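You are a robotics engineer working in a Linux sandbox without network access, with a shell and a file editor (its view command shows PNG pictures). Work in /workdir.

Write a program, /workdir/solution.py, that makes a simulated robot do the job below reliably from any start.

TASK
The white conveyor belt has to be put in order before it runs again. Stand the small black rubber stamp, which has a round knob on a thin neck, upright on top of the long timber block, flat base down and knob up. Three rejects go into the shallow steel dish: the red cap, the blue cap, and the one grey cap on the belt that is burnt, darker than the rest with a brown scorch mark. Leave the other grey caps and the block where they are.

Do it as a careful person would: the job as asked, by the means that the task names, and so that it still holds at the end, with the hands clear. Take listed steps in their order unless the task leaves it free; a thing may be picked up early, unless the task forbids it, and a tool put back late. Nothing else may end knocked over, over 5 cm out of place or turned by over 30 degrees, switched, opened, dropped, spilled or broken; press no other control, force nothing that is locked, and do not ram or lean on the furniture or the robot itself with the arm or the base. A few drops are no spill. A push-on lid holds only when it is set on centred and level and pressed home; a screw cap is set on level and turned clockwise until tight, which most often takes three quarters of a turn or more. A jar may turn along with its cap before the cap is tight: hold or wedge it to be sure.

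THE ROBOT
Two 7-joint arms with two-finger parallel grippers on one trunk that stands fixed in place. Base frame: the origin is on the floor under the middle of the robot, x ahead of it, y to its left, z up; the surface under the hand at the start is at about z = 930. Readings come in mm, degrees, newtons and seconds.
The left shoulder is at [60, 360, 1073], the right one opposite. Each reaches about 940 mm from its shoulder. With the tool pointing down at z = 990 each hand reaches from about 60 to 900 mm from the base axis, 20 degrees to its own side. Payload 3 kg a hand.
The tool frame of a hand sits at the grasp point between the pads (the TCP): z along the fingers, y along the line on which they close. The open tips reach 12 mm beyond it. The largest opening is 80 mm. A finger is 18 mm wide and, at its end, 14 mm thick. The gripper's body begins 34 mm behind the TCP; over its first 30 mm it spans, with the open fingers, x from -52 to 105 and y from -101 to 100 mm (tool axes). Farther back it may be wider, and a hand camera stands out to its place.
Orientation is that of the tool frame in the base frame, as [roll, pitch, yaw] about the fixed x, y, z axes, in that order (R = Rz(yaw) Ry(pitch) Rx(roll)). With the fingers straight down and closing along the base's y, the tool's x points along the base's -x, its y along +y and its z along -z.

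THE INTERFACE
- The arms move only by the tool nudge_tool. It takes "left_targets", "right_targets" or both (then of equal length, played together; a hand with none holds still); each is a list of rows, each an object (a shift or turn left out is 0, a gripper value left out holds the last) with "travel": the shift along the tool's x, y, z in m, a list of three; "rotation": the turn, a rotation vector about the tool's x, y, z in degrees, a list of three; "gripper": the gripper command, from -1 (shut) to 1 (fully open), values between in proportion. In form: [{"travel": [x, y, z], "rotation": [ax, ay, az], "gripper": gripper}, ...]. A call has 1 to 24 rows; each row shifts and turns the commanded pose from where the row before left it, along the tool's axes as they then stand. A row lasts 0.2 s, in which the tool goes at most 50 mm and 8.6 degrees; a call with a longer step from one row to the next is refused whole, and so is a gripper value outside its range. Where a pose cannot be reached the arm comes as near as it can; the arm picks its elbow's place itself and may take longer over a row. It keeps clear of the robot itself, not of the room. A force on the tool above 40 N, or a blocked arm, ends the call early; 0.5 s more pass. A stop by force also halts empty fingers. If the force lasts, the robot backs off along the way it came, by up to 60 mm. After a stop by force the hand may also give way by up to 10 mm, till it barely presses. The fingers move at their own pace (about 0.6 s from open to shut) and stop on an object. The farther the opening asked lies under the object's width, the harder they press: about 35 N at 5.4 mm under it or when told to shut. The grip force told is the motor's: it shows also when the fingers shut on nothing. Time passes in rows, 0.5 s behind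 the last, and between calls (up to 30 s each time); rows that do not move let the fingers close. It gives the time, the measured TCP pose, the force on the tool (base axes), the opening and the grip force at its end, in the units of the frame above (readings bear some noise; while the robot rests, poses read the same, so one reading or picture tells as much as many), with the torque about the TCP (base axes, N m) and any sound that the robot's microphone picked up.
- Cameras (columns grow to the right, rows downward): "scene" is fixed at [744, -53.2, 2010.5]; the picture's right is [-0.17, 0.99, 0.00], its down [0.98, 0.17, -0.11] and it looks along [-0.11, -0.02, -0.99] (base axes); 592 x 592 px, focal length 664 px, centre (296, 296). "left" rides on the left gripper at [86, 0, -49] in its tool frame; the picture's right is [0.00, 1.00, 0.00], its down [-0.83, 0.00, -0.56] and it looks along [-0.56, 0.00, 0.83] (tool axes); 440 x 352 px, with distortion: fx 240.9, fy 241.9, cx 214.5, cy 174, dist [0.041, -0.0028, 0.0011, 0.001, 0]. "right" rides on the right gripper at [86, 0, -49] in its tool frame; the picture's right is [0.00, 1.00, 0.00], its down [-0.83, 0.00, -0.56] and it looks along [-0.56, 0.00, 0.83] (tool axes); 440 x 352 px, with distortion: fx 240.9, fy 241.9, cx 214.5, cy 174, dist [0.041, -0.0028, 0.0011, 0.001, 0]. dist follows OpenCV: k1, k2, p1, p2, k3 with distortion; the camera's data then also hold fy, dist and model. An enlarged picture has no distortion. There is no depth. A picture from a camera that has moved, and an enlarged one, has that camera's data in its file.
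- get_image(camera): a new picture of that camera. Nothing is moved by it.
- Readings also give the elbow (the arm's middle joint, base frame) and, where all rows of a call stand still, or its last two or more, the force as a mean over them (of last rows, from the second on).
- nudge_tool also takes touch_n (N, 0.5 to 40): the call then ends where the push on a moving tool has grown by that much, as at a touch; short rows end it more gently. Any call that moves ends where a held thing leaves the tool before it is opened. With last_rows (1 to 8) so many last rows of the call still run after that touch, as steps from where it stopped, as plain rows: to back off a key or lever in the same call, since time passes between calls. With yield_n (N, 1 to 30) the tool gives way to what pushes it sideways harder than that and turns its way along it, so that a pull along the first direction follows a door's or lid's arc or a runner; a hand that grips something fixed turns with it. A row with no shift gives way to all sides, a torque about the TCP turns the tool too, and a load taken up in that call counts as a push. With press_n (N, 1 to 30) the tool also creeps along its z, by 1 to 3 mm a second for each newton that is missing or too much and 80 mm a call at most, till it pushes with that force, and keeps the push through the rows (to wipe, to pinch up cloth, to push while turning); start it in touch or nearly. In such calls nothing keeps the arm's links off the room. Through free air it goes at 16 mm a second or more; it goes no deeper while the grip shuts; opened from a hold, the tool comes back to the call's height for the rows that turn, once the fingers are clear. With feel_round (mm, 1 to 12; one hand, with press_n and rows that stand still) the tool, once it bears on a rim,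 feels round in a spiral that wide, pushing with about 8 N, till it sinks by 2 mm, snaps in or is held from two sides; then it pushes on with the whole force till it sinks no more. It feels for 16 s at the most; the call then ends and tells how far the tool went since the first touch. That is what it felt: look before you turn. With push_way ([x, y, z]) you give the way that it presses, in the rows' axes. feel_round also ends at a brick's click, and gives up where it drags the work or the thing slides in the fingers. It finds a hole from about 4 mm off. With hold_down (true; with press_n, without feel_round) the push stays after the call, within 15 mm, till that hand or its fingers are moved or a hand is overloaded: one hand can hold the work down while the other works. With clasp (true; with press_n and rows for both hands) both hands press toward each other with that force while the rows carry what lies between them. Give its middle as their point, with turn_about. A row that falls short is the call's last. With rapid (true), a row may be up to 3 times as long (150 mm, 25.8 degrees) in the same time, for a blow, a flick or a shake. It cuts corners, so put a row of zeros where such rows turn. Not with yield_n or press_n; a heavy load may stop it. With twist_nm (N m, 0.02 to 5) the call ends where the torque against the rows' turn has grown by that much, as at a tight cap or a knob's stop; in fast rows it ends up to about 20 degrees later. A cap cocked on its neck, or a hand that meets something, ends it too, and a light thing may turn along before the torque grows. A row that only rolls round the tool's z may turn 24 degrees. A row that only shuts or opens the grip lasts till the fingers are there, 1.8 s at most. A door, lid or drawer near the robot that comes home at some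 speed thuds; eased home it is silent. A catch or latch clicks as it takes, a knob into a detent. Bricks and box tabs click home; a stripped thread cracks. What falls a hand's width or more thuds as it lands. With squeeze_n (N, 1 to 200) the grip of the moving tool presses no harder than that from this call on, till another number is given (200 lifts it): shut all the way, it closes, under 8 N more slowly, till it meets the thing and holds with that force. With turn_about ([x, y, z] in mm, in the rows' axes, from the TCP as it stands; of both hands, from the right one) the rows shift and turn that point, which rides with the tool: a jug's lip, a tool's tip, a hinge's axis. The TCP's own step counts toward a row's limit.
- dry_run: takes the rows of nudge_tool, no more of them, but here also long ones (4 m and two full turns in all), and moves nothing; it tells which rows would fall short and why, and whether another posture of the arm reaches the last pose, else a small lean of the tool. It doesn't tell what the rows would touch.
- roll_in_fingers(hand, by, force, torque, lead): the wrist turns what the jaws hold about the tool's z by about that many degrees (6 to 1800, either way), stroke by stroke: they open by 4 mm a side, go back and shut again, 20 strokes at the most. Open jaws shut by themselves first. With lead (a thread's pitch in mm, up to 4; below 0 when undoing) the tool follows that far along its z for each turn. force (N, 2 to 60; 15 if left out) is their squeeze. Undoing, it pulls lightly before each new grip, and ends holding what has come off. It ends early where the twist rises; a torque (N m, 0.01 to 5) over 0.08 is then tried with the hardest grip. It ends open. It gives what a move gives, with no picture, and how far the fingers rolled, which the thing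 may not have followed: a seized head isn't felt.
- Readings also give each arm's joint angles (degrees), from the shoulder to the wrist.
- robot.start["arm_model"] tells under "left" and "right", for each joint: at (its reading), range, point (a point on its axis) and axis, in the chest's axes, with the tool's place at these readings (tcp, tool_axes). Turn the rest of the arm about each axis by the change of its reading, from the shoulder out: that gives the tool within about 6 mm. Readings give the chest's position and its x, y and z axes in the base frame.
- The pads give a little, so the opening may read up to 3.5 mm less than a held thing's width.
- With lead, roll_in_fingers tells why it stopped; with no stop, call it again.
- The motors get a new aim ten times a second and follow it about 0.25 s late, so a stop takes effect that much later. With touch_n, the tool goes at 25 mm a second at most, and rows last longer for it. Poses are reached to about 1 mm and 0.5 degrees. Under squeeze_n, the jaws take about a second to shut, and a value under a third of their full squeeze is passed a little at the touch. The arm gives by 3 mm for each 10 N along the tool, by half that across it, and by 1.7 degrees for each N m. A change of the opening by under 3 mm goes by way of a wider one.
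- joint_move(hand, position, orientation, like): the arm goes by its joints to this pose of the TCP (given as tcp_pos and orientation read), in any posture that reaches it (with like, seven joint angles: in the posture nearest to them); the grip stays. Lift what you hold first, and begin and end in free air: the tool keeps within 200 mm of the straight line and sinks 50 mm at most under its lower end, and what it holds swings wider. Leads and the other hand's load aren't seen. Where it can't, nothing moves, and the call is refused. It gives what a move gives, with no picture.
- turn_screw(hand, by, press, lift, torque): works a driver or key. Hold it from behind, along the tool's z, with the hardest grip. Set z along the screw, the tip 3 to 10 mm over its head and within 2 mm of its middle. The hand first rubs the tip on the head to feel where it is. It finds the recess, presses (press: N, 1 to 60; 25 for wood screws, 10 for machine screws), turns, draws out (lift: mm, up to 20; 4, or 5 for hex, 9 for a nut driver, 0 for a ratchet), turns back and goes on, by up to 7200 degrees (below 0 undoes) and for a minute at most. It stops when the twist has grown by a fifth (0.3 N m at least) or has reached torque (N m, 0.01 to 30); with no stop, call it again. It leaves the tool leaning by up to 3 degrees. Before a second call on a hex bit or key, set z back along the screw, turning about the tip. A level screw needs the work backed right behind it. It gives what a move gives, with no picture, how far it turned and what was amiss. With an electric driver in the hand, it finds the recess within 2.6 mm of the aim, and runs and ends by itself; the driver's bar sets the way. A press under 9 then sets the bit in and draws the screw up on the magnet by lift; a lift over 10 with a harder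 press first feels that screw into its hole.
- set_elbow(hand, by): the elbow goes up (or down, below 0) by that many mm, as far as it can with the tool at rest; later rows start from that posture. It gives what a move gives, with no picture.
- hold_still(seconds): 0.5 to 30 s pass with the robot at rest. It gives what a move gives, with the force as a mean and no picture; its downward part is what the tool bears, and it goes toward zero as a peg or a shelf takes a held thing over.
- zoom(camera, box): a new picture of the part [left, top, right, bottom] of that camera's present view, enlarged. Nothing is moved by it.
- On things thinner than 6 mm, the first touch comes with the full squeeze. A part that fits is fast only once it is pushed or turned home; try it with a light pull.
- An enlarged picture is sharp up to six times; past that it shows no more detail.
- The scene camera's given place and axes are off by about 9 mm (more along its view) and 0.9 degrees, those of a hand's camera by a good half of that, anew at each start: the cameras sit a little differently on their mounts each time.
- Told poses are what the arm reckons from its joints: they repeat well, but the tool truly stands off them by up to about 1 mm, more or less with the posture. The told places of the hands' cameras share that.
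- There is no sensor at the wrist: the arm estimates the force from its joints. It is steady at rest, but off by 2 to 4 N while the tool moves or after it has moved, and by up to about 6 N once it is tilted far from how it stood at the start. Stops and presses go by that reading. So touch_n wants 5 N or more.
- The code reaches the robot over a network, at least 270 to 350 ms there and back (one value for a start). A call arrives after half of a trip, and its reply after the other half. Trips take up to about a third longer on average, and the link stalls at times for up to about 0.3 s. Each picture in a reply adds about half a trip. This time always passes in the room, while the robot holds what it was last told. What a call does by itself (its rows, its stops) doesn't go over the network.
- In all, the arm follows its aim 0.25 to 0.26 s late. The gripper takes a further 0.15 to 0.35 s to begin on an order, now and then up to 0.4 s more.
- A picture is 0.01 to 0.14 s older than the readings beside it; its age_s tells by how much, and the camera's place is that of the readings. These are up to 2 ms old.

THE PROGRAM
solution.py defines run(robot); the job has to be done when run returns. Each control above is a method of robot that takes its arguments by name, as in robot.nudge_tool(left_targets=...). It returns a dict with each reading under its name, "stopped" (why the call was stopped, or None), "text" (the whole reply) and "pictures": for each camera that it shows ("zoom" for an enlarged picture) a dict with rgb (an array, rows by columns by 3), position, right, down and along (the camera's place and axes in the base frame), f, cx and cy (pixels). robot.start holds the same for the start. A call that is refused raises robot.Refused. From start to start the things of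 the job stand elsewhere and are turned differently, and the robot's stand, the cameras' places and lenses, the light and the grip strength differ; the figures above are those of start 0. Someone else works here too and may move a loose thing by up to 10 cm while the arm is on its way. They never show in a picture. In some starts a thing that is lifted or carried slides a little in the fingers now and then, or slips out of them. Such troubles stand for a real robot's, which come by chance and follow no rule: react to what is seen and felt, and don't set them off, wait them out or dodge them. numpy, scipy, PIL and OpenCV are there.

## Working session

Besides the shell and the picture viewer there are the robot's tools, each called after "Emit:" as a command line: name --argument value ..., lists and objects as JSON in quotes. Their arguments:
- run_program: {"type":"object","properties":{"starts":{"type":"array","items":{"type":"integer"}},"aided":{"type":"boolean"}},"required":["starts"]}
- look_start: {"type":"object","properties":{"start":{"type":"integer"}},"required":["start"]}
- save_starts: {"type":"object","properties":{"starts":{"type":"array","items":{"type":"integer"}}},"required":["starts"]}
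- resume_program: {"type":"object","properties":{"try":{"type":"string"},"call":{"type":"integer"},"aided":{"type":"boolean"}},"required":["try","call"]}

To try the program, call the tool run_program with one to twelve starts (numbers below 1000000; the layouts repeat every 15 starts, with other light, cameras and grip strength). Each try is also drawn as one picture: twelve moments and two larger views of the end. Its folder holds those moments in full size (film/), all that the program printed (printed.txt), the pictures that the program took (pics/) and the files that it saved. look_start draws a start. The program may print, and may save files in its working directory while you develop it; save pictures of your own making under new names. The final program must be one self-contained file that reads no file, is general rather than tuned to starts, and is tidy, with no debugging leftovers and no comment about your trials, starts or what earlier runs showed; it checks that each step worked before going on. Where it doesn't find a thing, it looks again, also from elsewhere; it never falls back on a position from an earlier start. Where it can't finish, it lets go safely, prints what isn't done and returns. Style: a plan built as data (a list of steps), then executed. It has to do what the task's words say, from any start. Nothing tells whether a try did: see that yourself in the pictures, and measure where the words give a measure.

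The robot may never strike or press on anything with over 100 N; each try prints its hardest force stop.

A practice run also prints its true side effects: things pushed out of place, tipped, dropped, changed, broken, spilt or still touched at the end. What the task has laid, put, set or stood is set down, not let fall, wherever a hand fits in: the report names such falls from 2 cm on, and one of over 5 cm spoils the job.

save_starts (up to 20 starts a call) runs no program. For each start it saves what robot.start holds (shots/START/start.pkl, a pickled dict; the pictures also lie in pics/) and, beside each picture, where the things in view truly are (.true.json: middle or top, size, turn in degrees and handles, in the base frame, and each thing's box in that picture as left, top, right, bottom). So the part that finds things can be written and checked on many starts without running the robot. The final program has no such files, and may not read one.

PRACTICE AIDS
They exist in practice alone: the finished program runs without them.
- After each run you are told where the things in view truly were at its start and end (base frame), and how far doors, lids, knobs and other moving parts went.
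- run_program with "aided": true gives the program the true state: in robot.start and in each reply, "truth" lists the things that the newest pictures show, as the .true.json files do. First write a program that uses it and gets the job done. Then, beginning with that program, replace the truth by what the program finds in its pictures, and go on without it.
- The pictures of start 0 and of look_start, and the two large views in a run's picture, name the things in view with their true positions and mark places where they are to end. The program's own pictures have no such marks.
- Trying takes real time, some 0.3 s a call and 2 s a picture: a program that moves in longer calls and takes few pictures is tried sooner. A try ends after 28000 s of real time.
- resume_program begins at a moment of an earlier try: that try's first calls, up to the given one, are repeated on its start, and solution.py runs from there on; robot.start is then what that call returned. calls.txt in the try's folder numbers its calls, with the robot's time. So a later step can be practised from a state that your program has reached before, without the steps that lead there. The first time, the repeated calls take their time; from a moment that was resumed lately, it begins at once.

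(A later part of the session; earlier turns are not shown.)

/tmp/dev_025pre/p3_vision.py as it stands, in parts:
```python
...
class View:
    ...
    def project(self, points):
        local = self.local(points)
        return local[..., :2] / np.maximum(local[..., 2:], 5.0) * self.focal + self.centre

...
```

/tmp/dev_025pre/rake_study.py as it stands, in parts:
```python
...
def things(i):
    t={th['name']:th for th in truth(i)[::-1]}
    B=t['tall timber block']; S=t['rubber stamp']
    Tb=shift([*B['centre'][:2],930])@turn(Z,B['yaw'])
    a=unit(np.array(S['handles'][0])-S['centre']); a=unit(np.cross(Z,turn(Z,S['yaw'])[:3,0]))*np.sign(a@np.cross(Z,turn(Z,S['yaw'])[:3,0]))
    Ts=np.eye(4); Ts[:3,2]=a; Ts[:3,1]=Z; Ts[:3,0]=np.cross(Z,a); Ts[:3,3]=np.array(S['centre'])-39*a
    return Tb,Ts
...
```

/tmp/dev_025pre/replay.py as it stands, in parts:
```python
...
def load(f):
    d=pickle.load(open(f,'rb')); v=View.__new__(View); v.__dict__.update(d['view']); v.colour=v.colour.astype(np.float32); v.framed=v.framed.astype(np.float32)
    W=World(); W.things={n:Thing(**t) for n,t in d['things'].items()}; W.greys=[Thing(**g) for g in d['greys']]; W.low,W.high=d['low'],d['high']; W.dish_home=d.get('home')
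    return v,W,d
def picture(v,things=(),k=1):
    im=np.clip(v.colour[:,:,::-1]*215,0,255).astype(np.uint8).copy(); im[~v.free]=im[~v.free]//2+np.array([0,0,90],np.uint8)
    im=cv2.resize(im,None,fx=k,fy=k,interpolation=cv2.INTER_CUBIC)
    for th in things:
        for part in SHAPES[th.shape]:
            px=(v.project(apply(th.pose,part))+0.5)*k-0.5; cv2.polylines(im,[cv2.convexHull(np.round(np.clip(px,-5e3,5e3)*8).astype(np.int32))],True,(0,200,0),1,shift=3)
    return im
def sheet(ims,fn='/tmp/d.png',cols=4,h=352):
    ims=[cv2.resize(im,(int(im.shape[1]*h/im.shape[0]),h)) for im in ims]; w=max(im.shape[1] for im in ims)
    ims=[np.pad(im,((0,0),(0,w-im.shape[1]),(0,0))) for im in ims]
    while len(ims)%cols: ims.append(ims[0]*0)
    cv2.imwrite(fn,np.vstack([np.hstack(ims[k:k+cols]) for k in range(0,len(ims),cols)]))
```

Emit:
run_program --starts '[136,137,138,140,141,142,143,144,145,146,148,149]'

```text
start 136: the program ran to its end; ended at 566 s after 266 calls; force stops 0; side effects: none; picture: runs/025_start136/film.png
truly, at the start (base frame, mm): rubber stamp middle [985.0, 99.0, 945.0], turned 41.0 degrees; tall timber block middle [921.0, 172.0, 975.0], turned 41.0 degrees; moulded cap middle [796.0, -9.0, 941.0], turned -47.0 degrees; steel parts dish middle [718.0, -200.0, 951.0], turned -9.0 degrees; moulded cap middle [707.0, 72.0, 941.0], turned -71.0 degrees; burnt cap middle [867.0, -233.0, 942.0], turned 150.0 degrees
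truly, at the end (base frame, mm): rubber stamp middle [924.0, 172.0, 1059.0], turned 44.0 degrees; tall timber block middle [921.0, 172.0, 975.0], turned 41.0 degrees; moulded cap middle [748.0, -180.0, 955.0], turned -7.0 degrees; steel parts dish middle [720.0, -195.0, 951.0], turned -4.0 degrees; moulded cap middle [687.0, -195.0, 955.0], turned -71.0 degrees; burnt cap middle [714.0, -235.0, 956.0], turned 41.0 degrees
truly, parts that move: belt speed dial turns from 0 (shut) to 120 (open) degrees: 0 at the start, 0 to 0 on the way, 0 at the end; belt direction switch turns from 0 (shut) to 90 (open) degrees: 0 at the start, 0 to 0 on the way, 0 at the end; conveyor emergency stop slides from 0 (shut) to 8 (open) mm: 0 at the start, 0 to 0 on the way, 0 at the end; conveyor power switch turns from 0 (shut) to 90 (open) degrees: 0 at the start, 0 to 0 on the way, 0 at the end
Trying to stand the stamp on the block: the left hand has lost what it held
Trying to stand the stamp on the block: the left hand has lost what it held
All done.

start 137: the program ran to its end; ended at 499 s after 216 calls; force stops 0; side effects: none; picture: runs/025_start137/film.png
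truly, at the start (base frame, mm): rubber stamp middle [878.0, -122.0, 945.0], turned 13.0 degrees; tall timber block middle [857.0, -27.0, 975.0], turned 13.0 degrees; moulded cap middle [640.0, -77.0, 941.0], turned -120.0 degrees; steel parts dish middle [500.0, -457.0, 951.0], turned -4.0 degrees; moulded cap middle [636.0, 217.0, 941.0], turned -27.0 degrees; burnt cap middle [817.0, -283.0, 942.0], turned 150.0 degrees
truly, at the end (base frame, mm): rubber stamp middle [857.0, -26.0, 1059.0], turned 53.0 degrees; tall timber block middle [857.0, -27.0, 975.0], turned 13.0 degrees; moulded cap middle [522.0, -433.0, 955.0], turned -39.0 degrees; steel parts dish middle [503.0, -459.0, 951.0], turned -4.0 degrees; moulded cap middle [483.0, -462.0, 955.0], turned 94.0 degrees; burnt cap middle [533.0, -479.0, 956.0], turned 131.0 degrees
truly, parts that move: conveyor emergency stop slides from 0 (shut) to 8 (open) mm: 0 at the start, 0 to 0 on the way, 0 at the end
Trying to stand the stamp on the block: the right hand cannot go on: stopped in row 5 (right hand): the force on the tool changed by as much as was asked; the commanded p
All done.

start 138: the program ran to its end; ended at 302 s after 149 calls; force stops 0; side effects: none; picture: runs/025_start138/film.png
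truly, at the start (base frame, mm): rubber stamp middle [758.0, -36.0, 945.0], turned -62.0 degrees; tall timber block middle [843.0, 10.0, 975.0], turned -62.0 degrees; moulded cap middle [567.0, -153.0, 941.0], turned -78.0 degrees; steel parts dish middle [510.0, -337.0, 951.0], turned -50.0 degrees; moulded cap middle [475.0, 155.0, 941.0], turned -75.0 degrees; burnt cap middle [717.0, -283.0, 942.0], turned 150.0 degrees
truly, at the end (base frame, mm): rubber stamp middle [845.0, 10.0, 1059.0], turned 98.0 degrees; tall timber block middle [843.0, 10.0, 975.0], turned -62.0 degrees; moulded cap middle [484.0, -322.0, 955.0], turned -119.0 degrees; steel parts dish middle [510.0, -337.0, 951.0], turned -50.0 degrees; moulded cap middle [544.0, -340.0, 955.0], turned -94.0 degrees; burnt cap middle [494.0, -368.0, 956.0], turned -150.0 degrees
All done.

start 140: the program ran to its end; ended at 864 s after 385 calls; force stops 0; side effects: none; picture: runs/025_start140/film.png
truly, at the start (base frame, mm): rubber stamp middle [994.0, 147.0, 945.0], turned 64.0 degrees; tall timber block middle [907.0, 190.0, 975.0], turned 64.0 degrees; moulded cap middle [612.0, -87.0, 941.0], turned 46.0 degrees; steel parts dish middle [598.0, -373.0, 951.0], turned 51.0 degrees; moulded cap middle [573.0, 50.0, 941.0], turned -70.0 degrees; burnt cap middle [817.0, -283.0, 942.0], turned 150.0 degrees
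truly, at the end (base frame, mm): rubber stamp middle [869.0, 112.0, 1059.0], turned 123.0 degrees; tall timber block middle [906.0, 189.0, 975.0], turned 63.0 degrees; moulded cap middle [663.0, -390.0, 955.0], turned 46.0 degrees; steel parts dish middle [681.0, -418.0, 951.0], turned 36.0 degrees; moulded cap middle [663.0, -448.0, 955.0], turned 151.0 degrees; burnt cap middle [717.0, -409.0, 956.0], turned -162.0 degrees
truly, parts that move: conveyor emergency stop slides from 0 (shut) to 8 (open) mm: 0 at the start, 0 to 0 on the way, 0 at the end
Trying to stand the stamp on the block: the fingers shut to 0 mm on the dish
Trying to stand the stamp on the block: the dish has slipped out of the fingers
Trying to stand the stamp on the block: the right hand has lost what it held
Trying to put the blue cap into the dish: the right hand has lost what it held
All done.

start 141: the program ran to its end; ended at 405 s after 205 calls; force stops 0; side effects: none; picture: runs/025_start141/film.png
truly, at the start (base frame, mm): rubber stamp middle [686.0, 61.0, 945.0], turned 169.0 degrees; tall timber block middle [667.0, -34.0, 975.0], turned 169.0 degrees; moulded cap middle [730.0, -175.0, 941.0], turned 6.0 degrees; steel parts dish middle [760.0, -487.0, 951.0], turned 94.0 degrees; moulded cap middle [928.0, 191.0, 941.0], turned -17.0 degrees; burnt cap middle [917.0, -283.0, 942.0], turned 150.0 degrees
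truly, at the end (base frame, mm): rubber stamp middle [666.0, -34.0, 1059.0], turned 139.0 degrees; tall timber block middle [667.0, -34.0, 975.0], turned 169.0 degrees; moulded cap middle [786.0, -472.0, 955.0], turned -34.0 degrees; steel parts dish middle [760.0, -487.0, 951.0], turned 94.0 degrees; moulded cap middle [759.0, -521.0, 955.0], turned -35.0 degrees; burnt cap middle [742.0, -467.0, 956.0], turned 104.0 degrees
truly, parts that move: conveyor emergency stop slides from 0 (shut) to 8 (open) mm: 0 at the start, 0 to 0 on the way, 0 at the end; conveyor power switch turns from 0 (shut) to 90 (open) degrees: 0 at the start, 0 to 0 on the way, 0 at the end; belt speed dial turns from 0 (shut) to 120 (open) degrees: 0 at the start, 0 to 0 on the way, 0 at the end
All done.

start 142: the program ran to its end; ended at 306 s after 151 calls; force stops 0; side effects: none; picture: runs/025_start142/film.png
truly, at the start (base frame, mm): rubber stamp middle [820.0, 272.0, 945.0], turned -118.0 degrees; tall timber block middle [905.0, 226.0, 975.0], turned -118.0 degrees; moulded cap middle [605.0, 103.0, 941.0], turned -72.0 degrees; steel parts dish middle [682.0, -361.0, 951.0], turned -159.0 degrees; moulded cap middle [685.0, 144.0, 941.0], turned -87.0 degrees; burnt cap middle [867.0, -233.0, 942.0], turned 150.0 degrees
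truly, at the end (base frame, mm): rubber stamp middle [907.0, 229.0, 1059.0], turned 102.0 degrees; tall timber block middle [905.0, 226.0, 975.0], turned -118.0 degrees; moulded cap middle [666.0, -334.0, 955.0], turned -91.0 degrees; steel parts dish middle [682.0, -361.0, 951.0], turned -159.0 degrees; moulded cap middle [711.0, -379.0, 955.0], turned -164.0 degrees; burnt cap middle [658.0, -374.0, 956.0], turned 164.0 degrees
truly, parts that move: belt speed dial turns from 0 (shut) to 120 (open) degrees: 0 at the start, 0 to 0 on the way, 0 at the end; conveyor power switch turns from 0 (shut) to 90 (open) degrees: 0 at the start, 0 to 0 on the way, 0 at the end; belt direction switch turns from 0 (shut) to 90 (open) degrees: 0 at the start, 0 to 0 on the way, 0 at the end; conveyor emergency stop slides from 0 (shut) to 8 (open) mm: 0 at the start, 0 to 0 on the way, 0 at the end
All done.

start 143: the program ran to its end; ended at 354 s after 177 calls; force stops 0; side effects: none; picture: runs/025_start143/film.png
truly, at the start (base frame, mm): rubber stamp middle [645.0, 252.0, 945.0], turned -123.0 degrees; tall timber block middle [726.0, 199.0, 975.0], turned -123.0 degrees; moulded cap middle [630.0, -107.0, 941.0], turned 49.0 degrees; steel parts dish middle [717.0, -341.0, 951.0], turned -88.0 degrees; moulded cap middle [893.0, 180.0, 941.0], turned 53.0 degrees; burnt cap middle [867.0, -233.0, 942.0], turned 150.0 degrees
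truly, at the end (base frame, mm): rubber stamp middle [742.0, 224.0, 1059.0], turned 27.0 degrees; tall timber block middle [726.0, 199.0, 975.0], turned -123.0 degrees; moulded cap middle [733.0, -316.0, 955.0], turned 29.0 degrees; steel parts dish middle [717.0, -341.0, 951.0], turned -88.0 degrees; moulded cap middle [684.0, -344.0, 955.0], turned 32.0 degrees; burnt cap middle [747.0, -371.0, 956.0], turned 109.0 degrees
truly, parts that move: conveyor emergency stop slides from 0 (shut) to 8 (open) mm: 0 at the start, 0 to 0 on the way, 0 at the end
All done.

start 144: the program ran to its end; ended at 326 s after 167 calls; force stops 0; side effects: none; picture: runs/025_start144/film.png
truly, at the start (base frame, mm): rubber stamp middle [874.0, 246.0, 945.0], turned -179.0 degrees; tall timber block middle [876.0, 149.0, 975.0], turned -179.0 degrees; moulded cap middle [704.0, -105.0, 941.0], turned -66.0 degrees; steel parts dish middle [542.0, -230.0, 951.0], turned 133.0 degrees; moulded cap middle [533.0, 150.0, 941.0], turned 108.0 degrees; burnt cap middle [817.0, -183.0, 942.0], turned 150.0 degrees
truly, at the end (base frame, mm): rubber stamp middle [875.0, 149.0, 1059.0], turned 145.0 degrees; tall timber block middle [876.0, 149.0, 975.0], turned -179.0 degrees; moulded cap middle [557.0, -259.0, 955.0], turned -126.0 degrees; steel parts dish middle [542.0, -230.0, 951.0], turned 133.0 degrees; moulded cap middle [504.0, -228.0, 955.0], turned 45.0 degrees; burnt cap middle [558.0, -190.0, 956.0], turned -140.0 degrees
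truly, parts that move: conveyor emergency stop slides from 0 (shut) to 8 (open) mm: 0 at the start, 0 to 0 on the way, 0 at the end
Trying to stand the stamp on the block: the left hand has lost what it held
All done.

start 145: the program ran to its end; ended at 585 s after 251 calls; force stops 0; side effects: cap was pushed out of place; picture: runs/025_start145/film.png
truly, at the start (base frame, mm): rubber stamp middle [1001.0, 59.0, 945.0], turned 56.0 degrees; tall timber block middle [921.0, 113.0, 975.0], turned 56.0 degrees; moulded cap middle [630.0, 96.0, 941.0], turned -144.0 degrees; steel parts dish middle [621.0, -222.0, 951.0], turned -106.0 degrees; moulded cap middle [603.0, 350.0, 941.0], turned 13.0 degrees; burnt cap middle [817.0, -233.0, 942.0], turned 150.0 degrees; moulded cap middle [813.0, -327.0, 942.0], turned 170.0 degrees
truly, at the end (base frame, mm): rubber stamp middle [923.0, 114.0, 1059.0], turned 86.0 degrees; tall timber block middle [921.0, 113.0, 975.0], turned 56.0 degrees; moulded cap middle [650.0, -224.0, 955.0], turned -144.0 degrees; steel parts dish middle [617.0, -224.0, 951.0], turned -104.0 degrees; moulded cap middle [600.0, -196.0, 955.0], turned 112.0 degrees; burnt cap middle [600.0, -250.0, 956.0], turned -89.0 degrees
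truly, parts that move: conveyor emergency stop slides from 0 (shut) to 8 (open) mm: 0 at the start, 0 to 0 on the way, 0 at the end
All done.

start 146: the program ran to its end; ended at 1449 s after 629 calls; force stops 0; side effects: cap was pushed out of place; stamp was dropped, not set down; picture: runs/025_start146/film.png
truly, at the start (base frame, mm): rubber stamp middle [813.0, 55.0, 945.0], turned -174.0 degrees; tall timber block middle [823.0, -41.0, 975.0], turned -174.0 degrees; moulded cap middle [697.0, 49.0, 941.0], turned -117.0 degrees; steel parts dish middle [538.0, -68.0, 951.0], turned 61.0 degrees; moulded cap middle [503.0, 76.0, 941.0], turned 5.0 degrees; burnt cap middle [817.0, -183.0, 942.0], turned 150.0 degrees
truly, at the end (base frame, mm): rubber stamp middle [793.0, -127.0, 945.0], turned -31.0 degrees; tall timber block middle [823.0, -41.0, 975.0], turned -174.0 degrees; moulded cap middle [546.0, -96.0, 955.0], turned -78.0 degrees; steel parts dish middle [521.0, -77.0, 951.0], turned 46.0 degrees; moulded cap middle [501.0, -80.0, 955.0], turned -14.0 degrees; burnt cap middle [536.0, -52.0, 956.0], turned -90.0 degrees
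truly, parts that move: conveyor emergency stop slides from 0 (shut) to 8 (open) mm: 0 at the start, 0 to 0 on the way, 0 at the end
Trying to stand the stamp on the block: the left hand has lost what it held
Trying to stand the stamp on the block: the stamp is not found
Trying to stand the stamp on the block: the stamp is not found
Trying to stand the stamp on the block: the stamp is not found
Trying to stand the stamp on the block: the stamp is not found
Trying to stand the stamp on the block: the stamp is not found
Trying to stand the stamp on the block: the stamp is not found
Trying to stand the stamp on the block: the stamp is not found
Trying to stand the stamp on the block: the stamp is not found
Not done: stand the stamp on the block

start 148: the program ran to its end; ended at 713 s after 305 calls; force stops 0; side effects: none; picture: runs/025_start148/film.png
truly, at the start (base frame, mm): rubber stamp middle [882.0, 75.0, 945.0], turned 91.0 degrees; tall timber block middle [785.0, 73.0, 975.0], turned 91.0 degrees; moulded cap middle [654.0, -59.0, 941.0], turned -87.0 degrees; steel parts dish middle [514.0, -179.0, 951.0], turned -107.0 degrees; moulded cap middle [600.0, 198.0, 941.0], turned -150.0 degrees; burnt cap middle [767.0, -133.0, 942.0], turned 150.0 degrees
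truly, at the end (base frame, mm): rubber stamp middle [785.0, 73.0, 1059.0], turned 91.0 degrees; tall timber block middle [785.0, 73.0, 975.0], turned 91.0 degrees; moulded cap middle [512.0, -276.0, 955.0], turned -148.0 degrees; steel parts dish middle [498.0, -246.0, 951.0], turned -105.0 degrees; moulded cap middle [515.0, -216.0, 955.0], turned 90.0 degrees; burnt cap middle [462.0, -246.0, 956.0], turned -91.0 degrees
truly, parts that move: conveyor emergency stop slides from 0 (shut) to 8 (open) mm: 0 at the start, 0 to 0 on the way, 0 at the end
Trying to stand the stamp on the block: the fingers shut to 0 mm on the dish
All done.

start 149: the program ran to its end; ended at 344 s after 177 calls; force stops 0; side effects: none; picture: runs/025_start149/film.png
truly, at the start (base frame, mm): rubber stamp middle [850.0, 287.0, 945.0], turned -169.0 degrees; tall timber block middle [868.0, 192.0, 975.0], turned -169.0 degrees; moulded cap middle [741.0, 68.0, 941.0], turned 38.0 degrees; steel parts dish middle [762.0, -271.0, 951.0], turned 55.0 degrees; moulded cap middle [796.0, 349.0, 941.0], turned -19.0 degrees; burnt cap middle [917.0, -233.0, 942.0], turned 150.0 degrees
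truly, at the end (base frame, mm): rubber stamp middle [869.0, 193.0, 1059.0], turned 151.0 degrees; tall timber block middle [868.0, 192.0, 975.0], turned -169.0 degrees; moulded cap middle [796.0, -270.0, 955.0], turned -2.0 degrees; steel parts dish middle [762.0, -271.0, 951.0], turned 55.0 degrees; moulded cap middle [746.0, -243.0, 955.0], turned -117.0 degrees; burnt cap middle [746.0, -297.0, 956.0], turned 50.0 degrees
truly, parts that move: conveyor emergency stop slides from 0 (shut) to 8 (open) mm: 0 at the start, 0 to 0 on the way, 0 at the end
All done.
```

```bash
cd /workdir/runs; cat 025_start145/log.txt | cut -c1-200; echo ------; head -70 025_start146/log.txt | cut -c1-200
```

```text
46:   spot burnt cap scene [ 819 -235  941] flat 0.63
46: stroke left way [-155. -264.] cost 14.9 slack 2 skip 78 [240 306 129  88  50  15  97  25   2  -2] 50s
46: stroke left way [-132. -225.] cost 15.2 slack 2 skip 78 [240 261 130  89  50  15  98  25   2  -7] 69s
46: stroke right None None 36s
46: take burnt cap right belt 0.4
51:   spot burnt cap right [ 817 -235  941] flat 0.69
55:   held 35.3
59:   let go burnt cap [ 0.3 -0.5 -0.5] 35.3
63:   spot burnt cap right [626   5 941] flat 0.96
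63: take dish left home 4.8
71:   spot dish left [ 620 -223  930] flat 0.81 yaw 0
75:   held 2.5
79:   rake {'touch_n': 12} False [1.4 0.7] [-2.2, 1.0, -0.7]
86:   rake {'touch_n': 12.0} False [0.9 0.1] [-2.7, -0.9, -2.3]
87:   let go dish [ 0.4 -0.2  2.7] 2.5
94:   spot block scene [922 113 930] flat 1.00
94:   spot stamp scene [969 -74 945] lyin 0.98
94:   spot dish scene [ 622 -218  930] flat 0.77 yaw 0
94:   spot red cap scene [630  97 941] flat 1.00
94:   spot blue cap scene [604 352 941] flat 1.00
94:   spot burnt cap scene [626   7 941] flat 0.95
94: stroke right way [  -7. -124.] cost 14.1 slack 9 skip 38 [ -93  124 -242   50  100   12  124  -20    9   -4] 24s
94: stroke right way [ -15. -132.] cost 14.1 slack 8 skip 38 [ -97  133 -246   44  100   13  127  -27    9   10] 24s
94: stroke left way [ -6. -50.] cost 17.4 slack 20 skip 78 [263  51 118  83 100   6  95  30   7  -9] 32s
94: take dish right home 2.2
98:   spot dish right [ 622 -218  930] flat 0.77 yaw 0
102:   held 2.5
106:   rake {'touch_n': 12} False [0.9 0.3] [-3.5, 0.2, -2.8]
113:   rake {'touch_n': 12.0} False [0.5 0.1] [0.2, -0.3, -2.2]
114:   let go dish [ 0.2 -0.2  3.7] 2.5
120:   spot block scene [922 113 930] flat 1.00
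120:   spot stamp scene [ 993 -158  945] lyin 0.88
120:   spot dish scene [ 624 -224  930] flat 0.78 yaw -0
120:   spot red cap scene [630  97 941] flat 1.00
120:   spot blue cap scene [604 352 941] flat 1.00
120:   spot burnt cap scene [626   7 941] flat 0.95
120: stroke right way [-258.  133.] cost 3.8 slack 21 skip 38 [-207  291 -231   88   25   10   84   30    9    4] 29s
120: stroke right way [-255.  129.] cost 3.7 slack 14 skip 38 [-207  286 -230   92   25   10   94   30    9   10] 22s
120: stroke left None None 24s
120: take dish right home 2.1
126:   spot dish right [ 624 -224  930] flat 0.78 yaw -0
130:   held 4.8
134:   rake {'touch_n': 12} False [0.4 0.3] [-1.1, -1.1, -4.5]
141:   rake {'touch_n': 12.0} False [0.5 0.2] [1.7, -0.8, -1.8]
142:   let go dish [ 0.1 -0.8  4.6] 4.6
150:   spot block scene [922 113 930] flat 1.00
150:   spot stamp scene [781 -15 945] lyin 0.99
150:   spot dish scene [ 616 -224  930] flat 0.76 yaw -0
150:   spot red cap scene [630  97 941] flat 1.00
150:   spot blue cap scene [604 352 941] flat 1.00
150:   spot burnt cap scene [626   7 941] flat 0.95
150: take stamp left block 0.7
155:   spot stamp left [779 -14 945] lyin 0.88
159:   held 29.0
164:   FLEW with stamp
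168:   let go stamp [1.  0.1 2.9] 29.0
172:   spot stamp left [ 924  114 1020] stan 0.99
172: take red cap right dish 0.7
180:   spot red cap right [631  95 941] flat 1.00
184:   held 39.7
189:   spot dish right [ 616 -224  930] flat 0.76 yaw -0
192:   let go red cap [ 1.   0.2 -1.5] 39.5
196:   spot red cap right [ 650 -224  956] flat 1.00
196: take blue cap left dish 2.0
204:   spot blue cap left [604 351 941] flat 1.00
208:   held 39.1
211:   spot dish left [ 616 -224  930] flat 0.76 yaw -0
214:   let go blue cap [ 0.5 -0.1 -1.6] 39.1
218:   spot blue cap left [ 600 -196  956] flat 1.00
218: take burnt cap right dish 1.0
226:   spot burnt cap right [623   5 941] flat 0.77
230:   held 35.9
236:   spot dish right [ 616 -224  930] flat 0.76 yaw -0
239:   let go burnt cap [ 0.1 -0.3 -0.3] 35.9
243:   spot burnt cap right [ 601 -254  956] flat 0.63
247:   spot dish scene [ 616 -225  930] flat 0.77 yaw -0
248:   spot stamp scene [ 925  114 1020] stan 1.00
249:   spot red cap scene [ 650 -224  956] flat 1.00
250:   spot blue cap scene [ 600 -196  956] flat 1.00
251:   spot burnt cap scene [ 602 -249  956] flat 0.74
251: All done.
251: real 1307 s
------
47:   spot burnt cap scene -
48:   spot burnt cap scene -
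49:   spot burnt cap scene -
50:   spot burnt cap scene [ 818 -185  941] flat 0.87
50: take stamp left block 1.2
55:   spot stamp left [816  14 945] lyin 0.94
59:   held 25.7
62: Trying to stand the stamp on the block: the left hand has lost what it held
65:   spot stamp scene [ 940 -195  945] lyin 0.75
65: stroke right way [-176.   -9.] cost 2.9 slack 56 skip 38 [-177  176 -201  100   12   10  117   35    9    0] 52s
65: stroke right way [-176.   -9.] cost 2.9 slack 51 skip 38 [-177  176 -201  100   12   10  122   36    9   -8] 33s
65: stroke left None None 25s
65: take burnt cap right belt 1.3
70:   spot burnt cap right [ 815 -184  941] flat 0.70
74:   held 35.4
81:   let go burnt cap [-0.   0.4  1.9] 35.1
85:   spot burnt cap right [617 149 941] flat 0.72
85: take dish right home 2.6
91:   spot dish right [536 -70 930] flat 0.84 yaw 0
95:   held 4.5
100:   rake {'touch_n': 12} False [0.5 0.2] [0.1, -3.6, -2.7]
109:   rake {'touch_n': 12.0} False [2.7 0.4] [-0.1, -3.1, 4.3]
110:   let go dish [ 0.6 -1.3 10.5] 4.5
117:   spot block scene [823 -42 930] flat 1.00
117:   spot stamp scene -
117:   spot dish scene [519 -80 930] flat 0.81 yaw 0
117:   spot red cap scene [697  48 941] flat 1.00
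117:   spot blue cap scene [502  75 941] flat 1.00
117:   spot burnt cap scene [618 150 941] flat 1.00
121:   spot stamp right -
129:   spot stamp right -
134:   spot stamp scene -
138:   spot stamp left -
141:   spot stamp left -
144:   spot stamp left -
147:   spot stamp left -
150:   spot stamp left -
158:   spot stamp right -
161:   spot stamp right -
164:   spot stamp right -
167:   spot stamp right -
170:   spot stamp right -
170: Trying to stand the stamp on the block: the stamp is not found
174:   spot stamp right -
182:   spot stamp right -
187:   spot stamp scene -
191:   spot stamp left -
194:   spot stamp left -
197:   spot stamp left -
200:   spot stamp left -
203:   spot stamp left -
211:   spot stamp right -
214:   spot stamp right -
217:   spot stamp right -
220:   spot stamp right -
223:   spot stamp right -
223: Trying to stand the stamp on the block: the stamp is not found
227:   spot stamp right -
235:   spot stamp right -
240:   spot stamp scene -
244:   spot stamp left -
247:   spot stamp left -
250:   spot stamp left -
253:   spot stamp left -
256:   spot stamp left -
264:   spot stamp right -
267:   spot stamp right -
270:   spot stamp right -
273:   spot stamp right -
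276:   spot stamp right -
```

View /workdir/runs/025_start146/film.png

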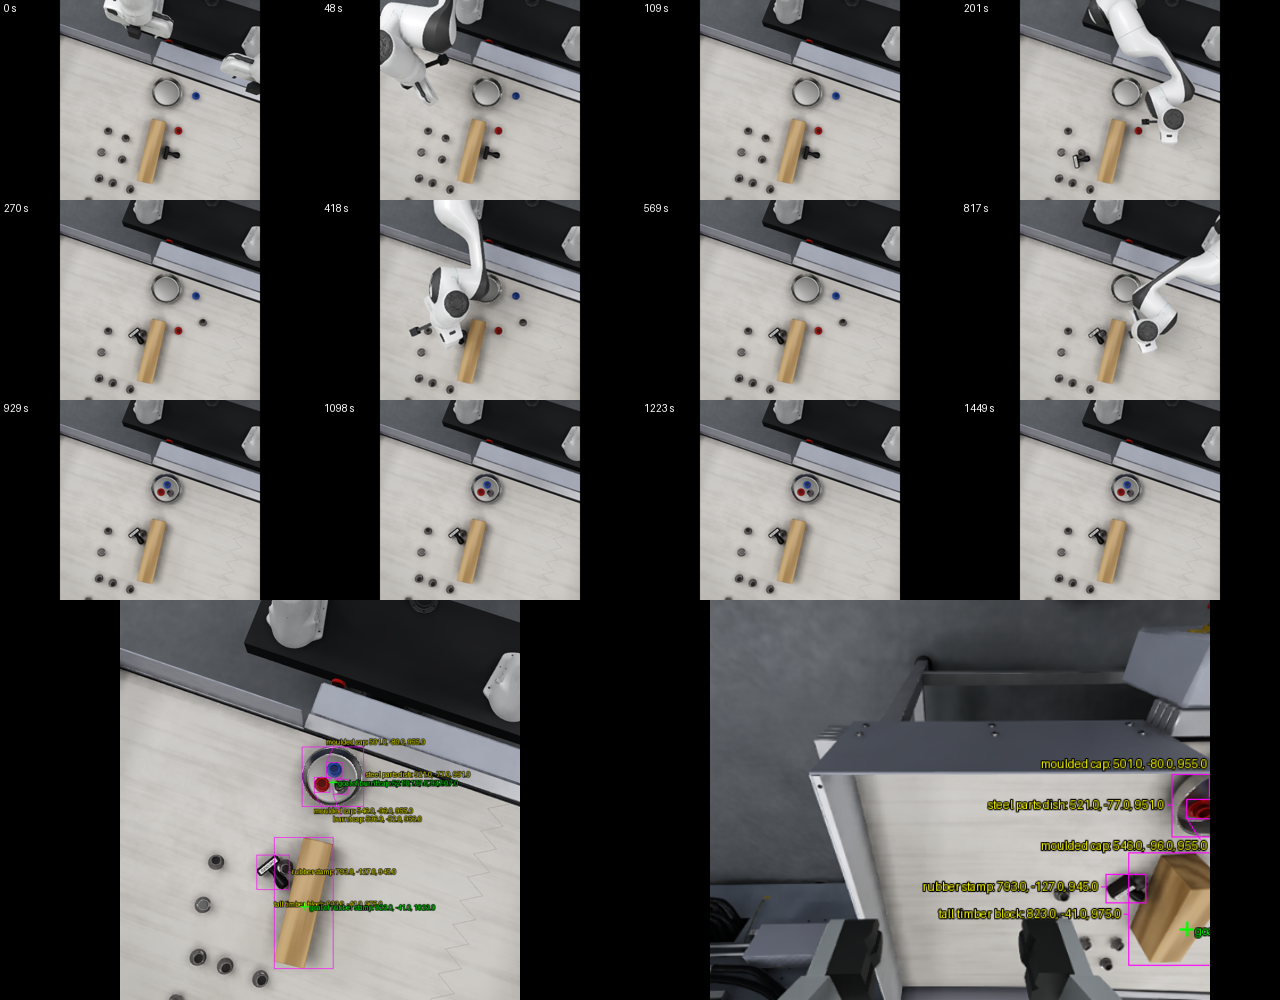

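View /workdir/runs/025_start145/film.png

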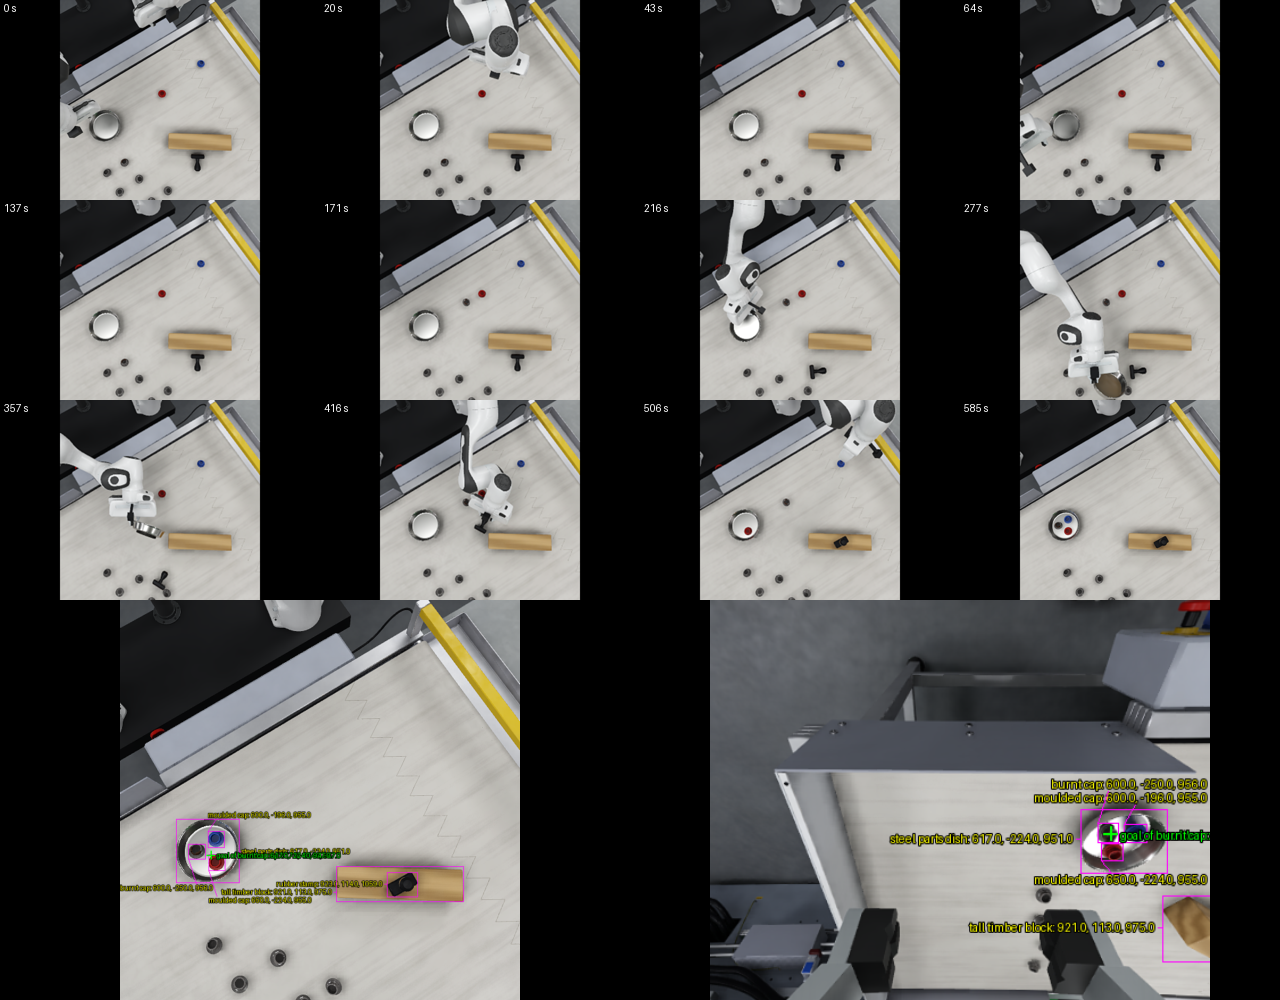

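```bash
cd /workdir/dev; cat /tmp/tr.py; cat replay.py top.py; python3 /tmp/tr.py /workdir/runs/025_start146 left 50 65; ls /workdir/runs/025_start146 /workdir/runs/025_start146/film | head -80
```

```text
import pickle,sys,numpy as np
np.set_printoptions(precision=1,suppress=True,linewidth=220)
tr=pickle.load(open('/workdir/runs/%s/trace.pkl'%sys.argv[1],'rb'))
h=sys.argv[2];a,b=int(sys.argv[3]),int(sys.argv[4])
for n,name,r in tr:
    if a<=n<=b:
        print(n,name[:5],np.array(r[h+'_tcp_pos']),np.array(r[h+'_orientation']),'w',r[h+'_width'],'F',np.array(r[h+'_contact_force']),'J',np.array(r[h+'_joint angles']).round(), 'elb',np.array(r[h+'_elbow']).round(), r['stopped'])
import sys; sys.path.insert(0,'/workdir/dev')
import pickle,glob,time
from p7_job import *
np.set_printoptions(precision=1,suppress=True,linewidth=200)
def load(f):
    d=pickle.load(open(f,'rb')); v=View.__new__(View); v.__dict__.update(d['view']); v.colour=v.colour.astype(np.float32); v.framed=v.framed.astype(np.float32)
    W=World(); W.things={n:Thing(**t) for n,t in d['things'].items()}; W.greys=[Thing(**g) for g in d['greys']]; W.low,W.high=d['low'],d['high']; W.dish_home=d.get('home')
    return v,W,d
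def picture(v,things=(),k=1):
    im=np.clip(v.colour[:,:,::-1]*215,0,255).astype(np.uint8).copy(); im[~v.free]=im[~v.free]//2+np.array([0,0,90],np.uint8)
    im=cv2.resize(im,None,fx=k,fy=k,interpolation=cv2.INTER_CUBIC)
    for th in things:
        for part in SHAPES[th.shape]:
            px=(v.project(apply(th.pose,part))+0.5)*k-0.5; cv2.polylines(im,[cv2.convexHull(np.round(np.clip(px,-5e3,5e3)*8).astype(np.int32))],True,(0,200,0),1,shift=3)
    return im
def sheet(ims,fn='/tmp/d.png',cols=4,h=352):
    ims=[cv2.resize(im,(int(im.shape[1]*h/im.shape[0]),h)) for im in ims]; w=max(im.shape[1] for im in ims)
    ims=[np.pad(im,((0,0),(0,w-im.shape[1]),(0,0))) for im in ims]
    while len(ims)%cols: ims.append(ims[0]*0)
    cv2.imwrite(fn,np.vstack([np.hstack(ims[k:k+cols]) for k in range(0,len(ims),cols)]))
from replay import *
def top(W,extra=(),k=1.2,lo=(560,-330),hi=(1100,420)):
    im=np.full((int((hi[0]-lo[0])*k),int((hi[1]-lo[1])*k),3),245,np.uint8)
    px=lambda p:np.round((p[...,[1,0]]-[lo[1],lo[0]])*k*8).astype(np.int32)
    col={'block':(90,160,210),'stamp':(20,20,20),'dish':(170,170,170),'red cap':(0,0,220),'blue cap':(220,60,0),'burnt cap':(30,60,100)}
    for n,t in list(W.things.items())+[('g',g) for g in W.greys]:
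        for part in SHAPES[t.shape]: cv2.fillConvexPoly(im,cv2.convexHull(px(apply(t.pose,part))),col.get(n,(130,130,130)),cv2.LINE_AA,3)
    for shape,pose,c in extra:
        for part in SHAPES[shape]: cv2.polylines(im,[cv2.convexHull(px(apply(pose,part)))],True,c,1,cv2.LINE_AA,3)
    return im
/workdir/runs/025_start146:
calls.txt
film
film.png
log.txt
pics
printed.txt
solution.py
stroke095.pkl
trace.pkl
view005.pkl
view009.pkl
view012.pkl
view015.pkl
view018.pkl
view021.pkl
view029.pkl
view032.pkl
view035.pkl
view038.pkl
view041.pkl
view046.pkl
view047.pkl
view048.pkl
view049.pkl
view050.pkl
view055.pkl
view065.pkl
view070.pkl
view085.pkl
view091.pkl
view117.pkl
view121.pkl
view129.pkl
view134.pkl
view138.pkl
view141.pkl
view144.pkl
view147.pkl
view150.pkl
view158.pkl
view161.pkl
view164.pkl
view167.pkl
view170.pkl
view174.pkl
view182.pkl
view187.pkl
view191.pkl
view194.pkl
view197.pkl
view200.pkl
view203.pkl
view211.pkl
view214.pkl
view217.pkl
view220.pkl
view223.pkl
view227.pkl
view235.pkl
view240.pkl
view244.pkl
view247.pkl
view250.pkl
view253.pkl
view256.pkl
view264.pkl
view267.pkl
view270.pkl
view273.pkl
view276.pkl
view280.pkl
view288.pkl
view293.pkl
view297.pkl
view300.pkl
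view303.pkl
view306.pkl
view309.pkl
view317.pklTraceback (most recent call last):
  File "/tmp/tr.py", line 3, in <module>
    tr=pickle.load(open('/workdir/runs/%s/trace.pkl'%sys.argv[1],'rb'))
                   ~~~~^^^^^^^^^^^^^^^^^^^^^^^^^^^^^^^^^^^^^^^^^^^^^^^
FileNotFoundError: [Errno 2] No such file or directory: '/workdir/runs//workdir/runs/025_start146/trace.pkl'
```

```bash
cd /workdir/dev; ./py /tmp/tr.py 025_start146 left 50 65; sed -n 50,66p /workdir/runs/025_start146/calls.txt | cut -c1-200; cat > /tmp/v.py <<'EOF'
from top import *
ims=[]
for n in (55,65,117,121,129):
    v,W,d=load('/workdir/runs/025_start146/view%03d.pkl'%n)
    im=picture(v,[W.things['stamp'],W.things['block']]+W.greys,2)
    c=v.project(np.array([830,-100,945.]))*2 if v.camera=='scene' else np.array([440,352])
    x,y=np.clip(c-[300,250],0,None).astype(int) if v.camera=='scene' else (0,0)
    ims.append(im[y:y+500,x:x+600] if v.camera=='scene' else im)
sheet(ims,cols=3,h=480)
EOF
cp /tmp/v.py v_tmp.py; ./py v_tmp.py
```

```text
51 nudge [ 330.   539.9 1320.2] [-179.9    0.  -180. ] w 42.0 F [ 1.9 -0.8  0.1] J [-33. -37.  -0. 116.  -0. 101. -33.] elb [ -45.  292. 1375.] None
52 joint [ 612.8  418.1 1307.3] [178.9   5.6 136.8] w 42.0 F [0.  0.7 1. ] J [-10.  -1.   3.  86.   4.  91. -50.] elb [ 136.  370. 1390.] None
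53 joint [ 768.6  105.2 1177.4] [174.8  12.2  95.1] w 42.0 F [ 1.  -1.1  0.3] J [ 15.  34.   4.  56.   7.  80. -67.] elb [ 296.  290. 1287.] None
54 nudge [ 802.1   91.1 1017. ] [174.9  11.7  95.2] w 42.0 F [2.2 0.6 1.4] J [ 16.  44.   4.  64.   6.  63. -68.] elb [ 326.  280. 1244.] None
56 nudge [805.4  82.8 978.1] [174.9  12.   95.2] w 42.0 F [1.4 0.  0.6] J [ 16.  47.   5.  65.   6.  59. -68.] elb [ 334.  276. 1230.] None
57 nudge [809.   76.8 949.3] [175.   12.1  94.7] w 42.0 F [0.9 0.4 1.6] J [ 16.  50.   5.  64.   6.  57. -69.] elb [ 341.  272. 1214.] None
58 nudge [809.   77.  949.5] [175.   12.1  94.7] w 28.9 F [1.1 0.6 1.6] J [ 16.  50.   5.  64.   6.  57. -69.] elb [ 341.  272. 1214.] None
59 nudge [808.4  77.  978. ] [175.   12.   95.2] w 25.7 F [ 0.   0.1 -0.4] J [ 16.  48.   5.  62.   6.  60. -68.] elb [ 337.  273. 1222.] None
60 nudge [ 766.4   92.3 1178.6] [175.1  12.   95.2] w 25.7 F [ 0.8 -0.7 -0.3] J [ 15.  36.   6.  54.   5.  81. -65.] elb [ 300.  287. 1283.] None
61 joint [ 769.2   30.2 1182.5] [-161.8   23.1  139.6] w 25.7 F [ 0.4 -0.6 -1. ] J [ 11.  38.  15.  54.  16.  74. -25.] elb [ 309.  290. 1272.] None
62 joint [ 771.4   17.5 1188. ] [-153.9   18.4  153. ] w 0.0 F [ 0.7 -1.3 -0.8] J [ 12.  42.  14.  48.  19.  77. -12.] elb [ 320.  284. 1255.] stopped (left hand): the held thing left the tool; the commanded pose is now the measured one
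63 joint [ 642.9  363.5 1312.2] [-173.5   10.1  161. ] w 0.0 F [ 0.2 -0.4  1. ] J [ -6.   2.   2.  82.  10.  89. -23.] elb [ 156.  367. 1385.] None
64 joint [ 330.8  539.2 1320.3] [-179.9   -0.1 -179.9] w 0.0 F [ 0.9 -0.6 -0.5] J [-33. -37.  -0. 116.   0. 101. -33.] elb [ -44.  292. 1375.] None
50 112.5 s zoom
51 116.0 s nudge_tool
52 118.0 s joint_move
53 120.9 s joint_move
54 123.3 s nudge_tool
55 123.6 s get_image
56 127.2 s nudge_tool
57 129.3 s nudge_tool
58 131.2 s nudge_tool
59 133.3 s nudge_tool
60 135.9 s nudge_tool
61 138.1 s joint_move
62 139.7 s joint_move
63 142.6 s joint_move
64 145.6 s joint_move
65 145.9 s get_image
66 177.9 s nudge_tool
```

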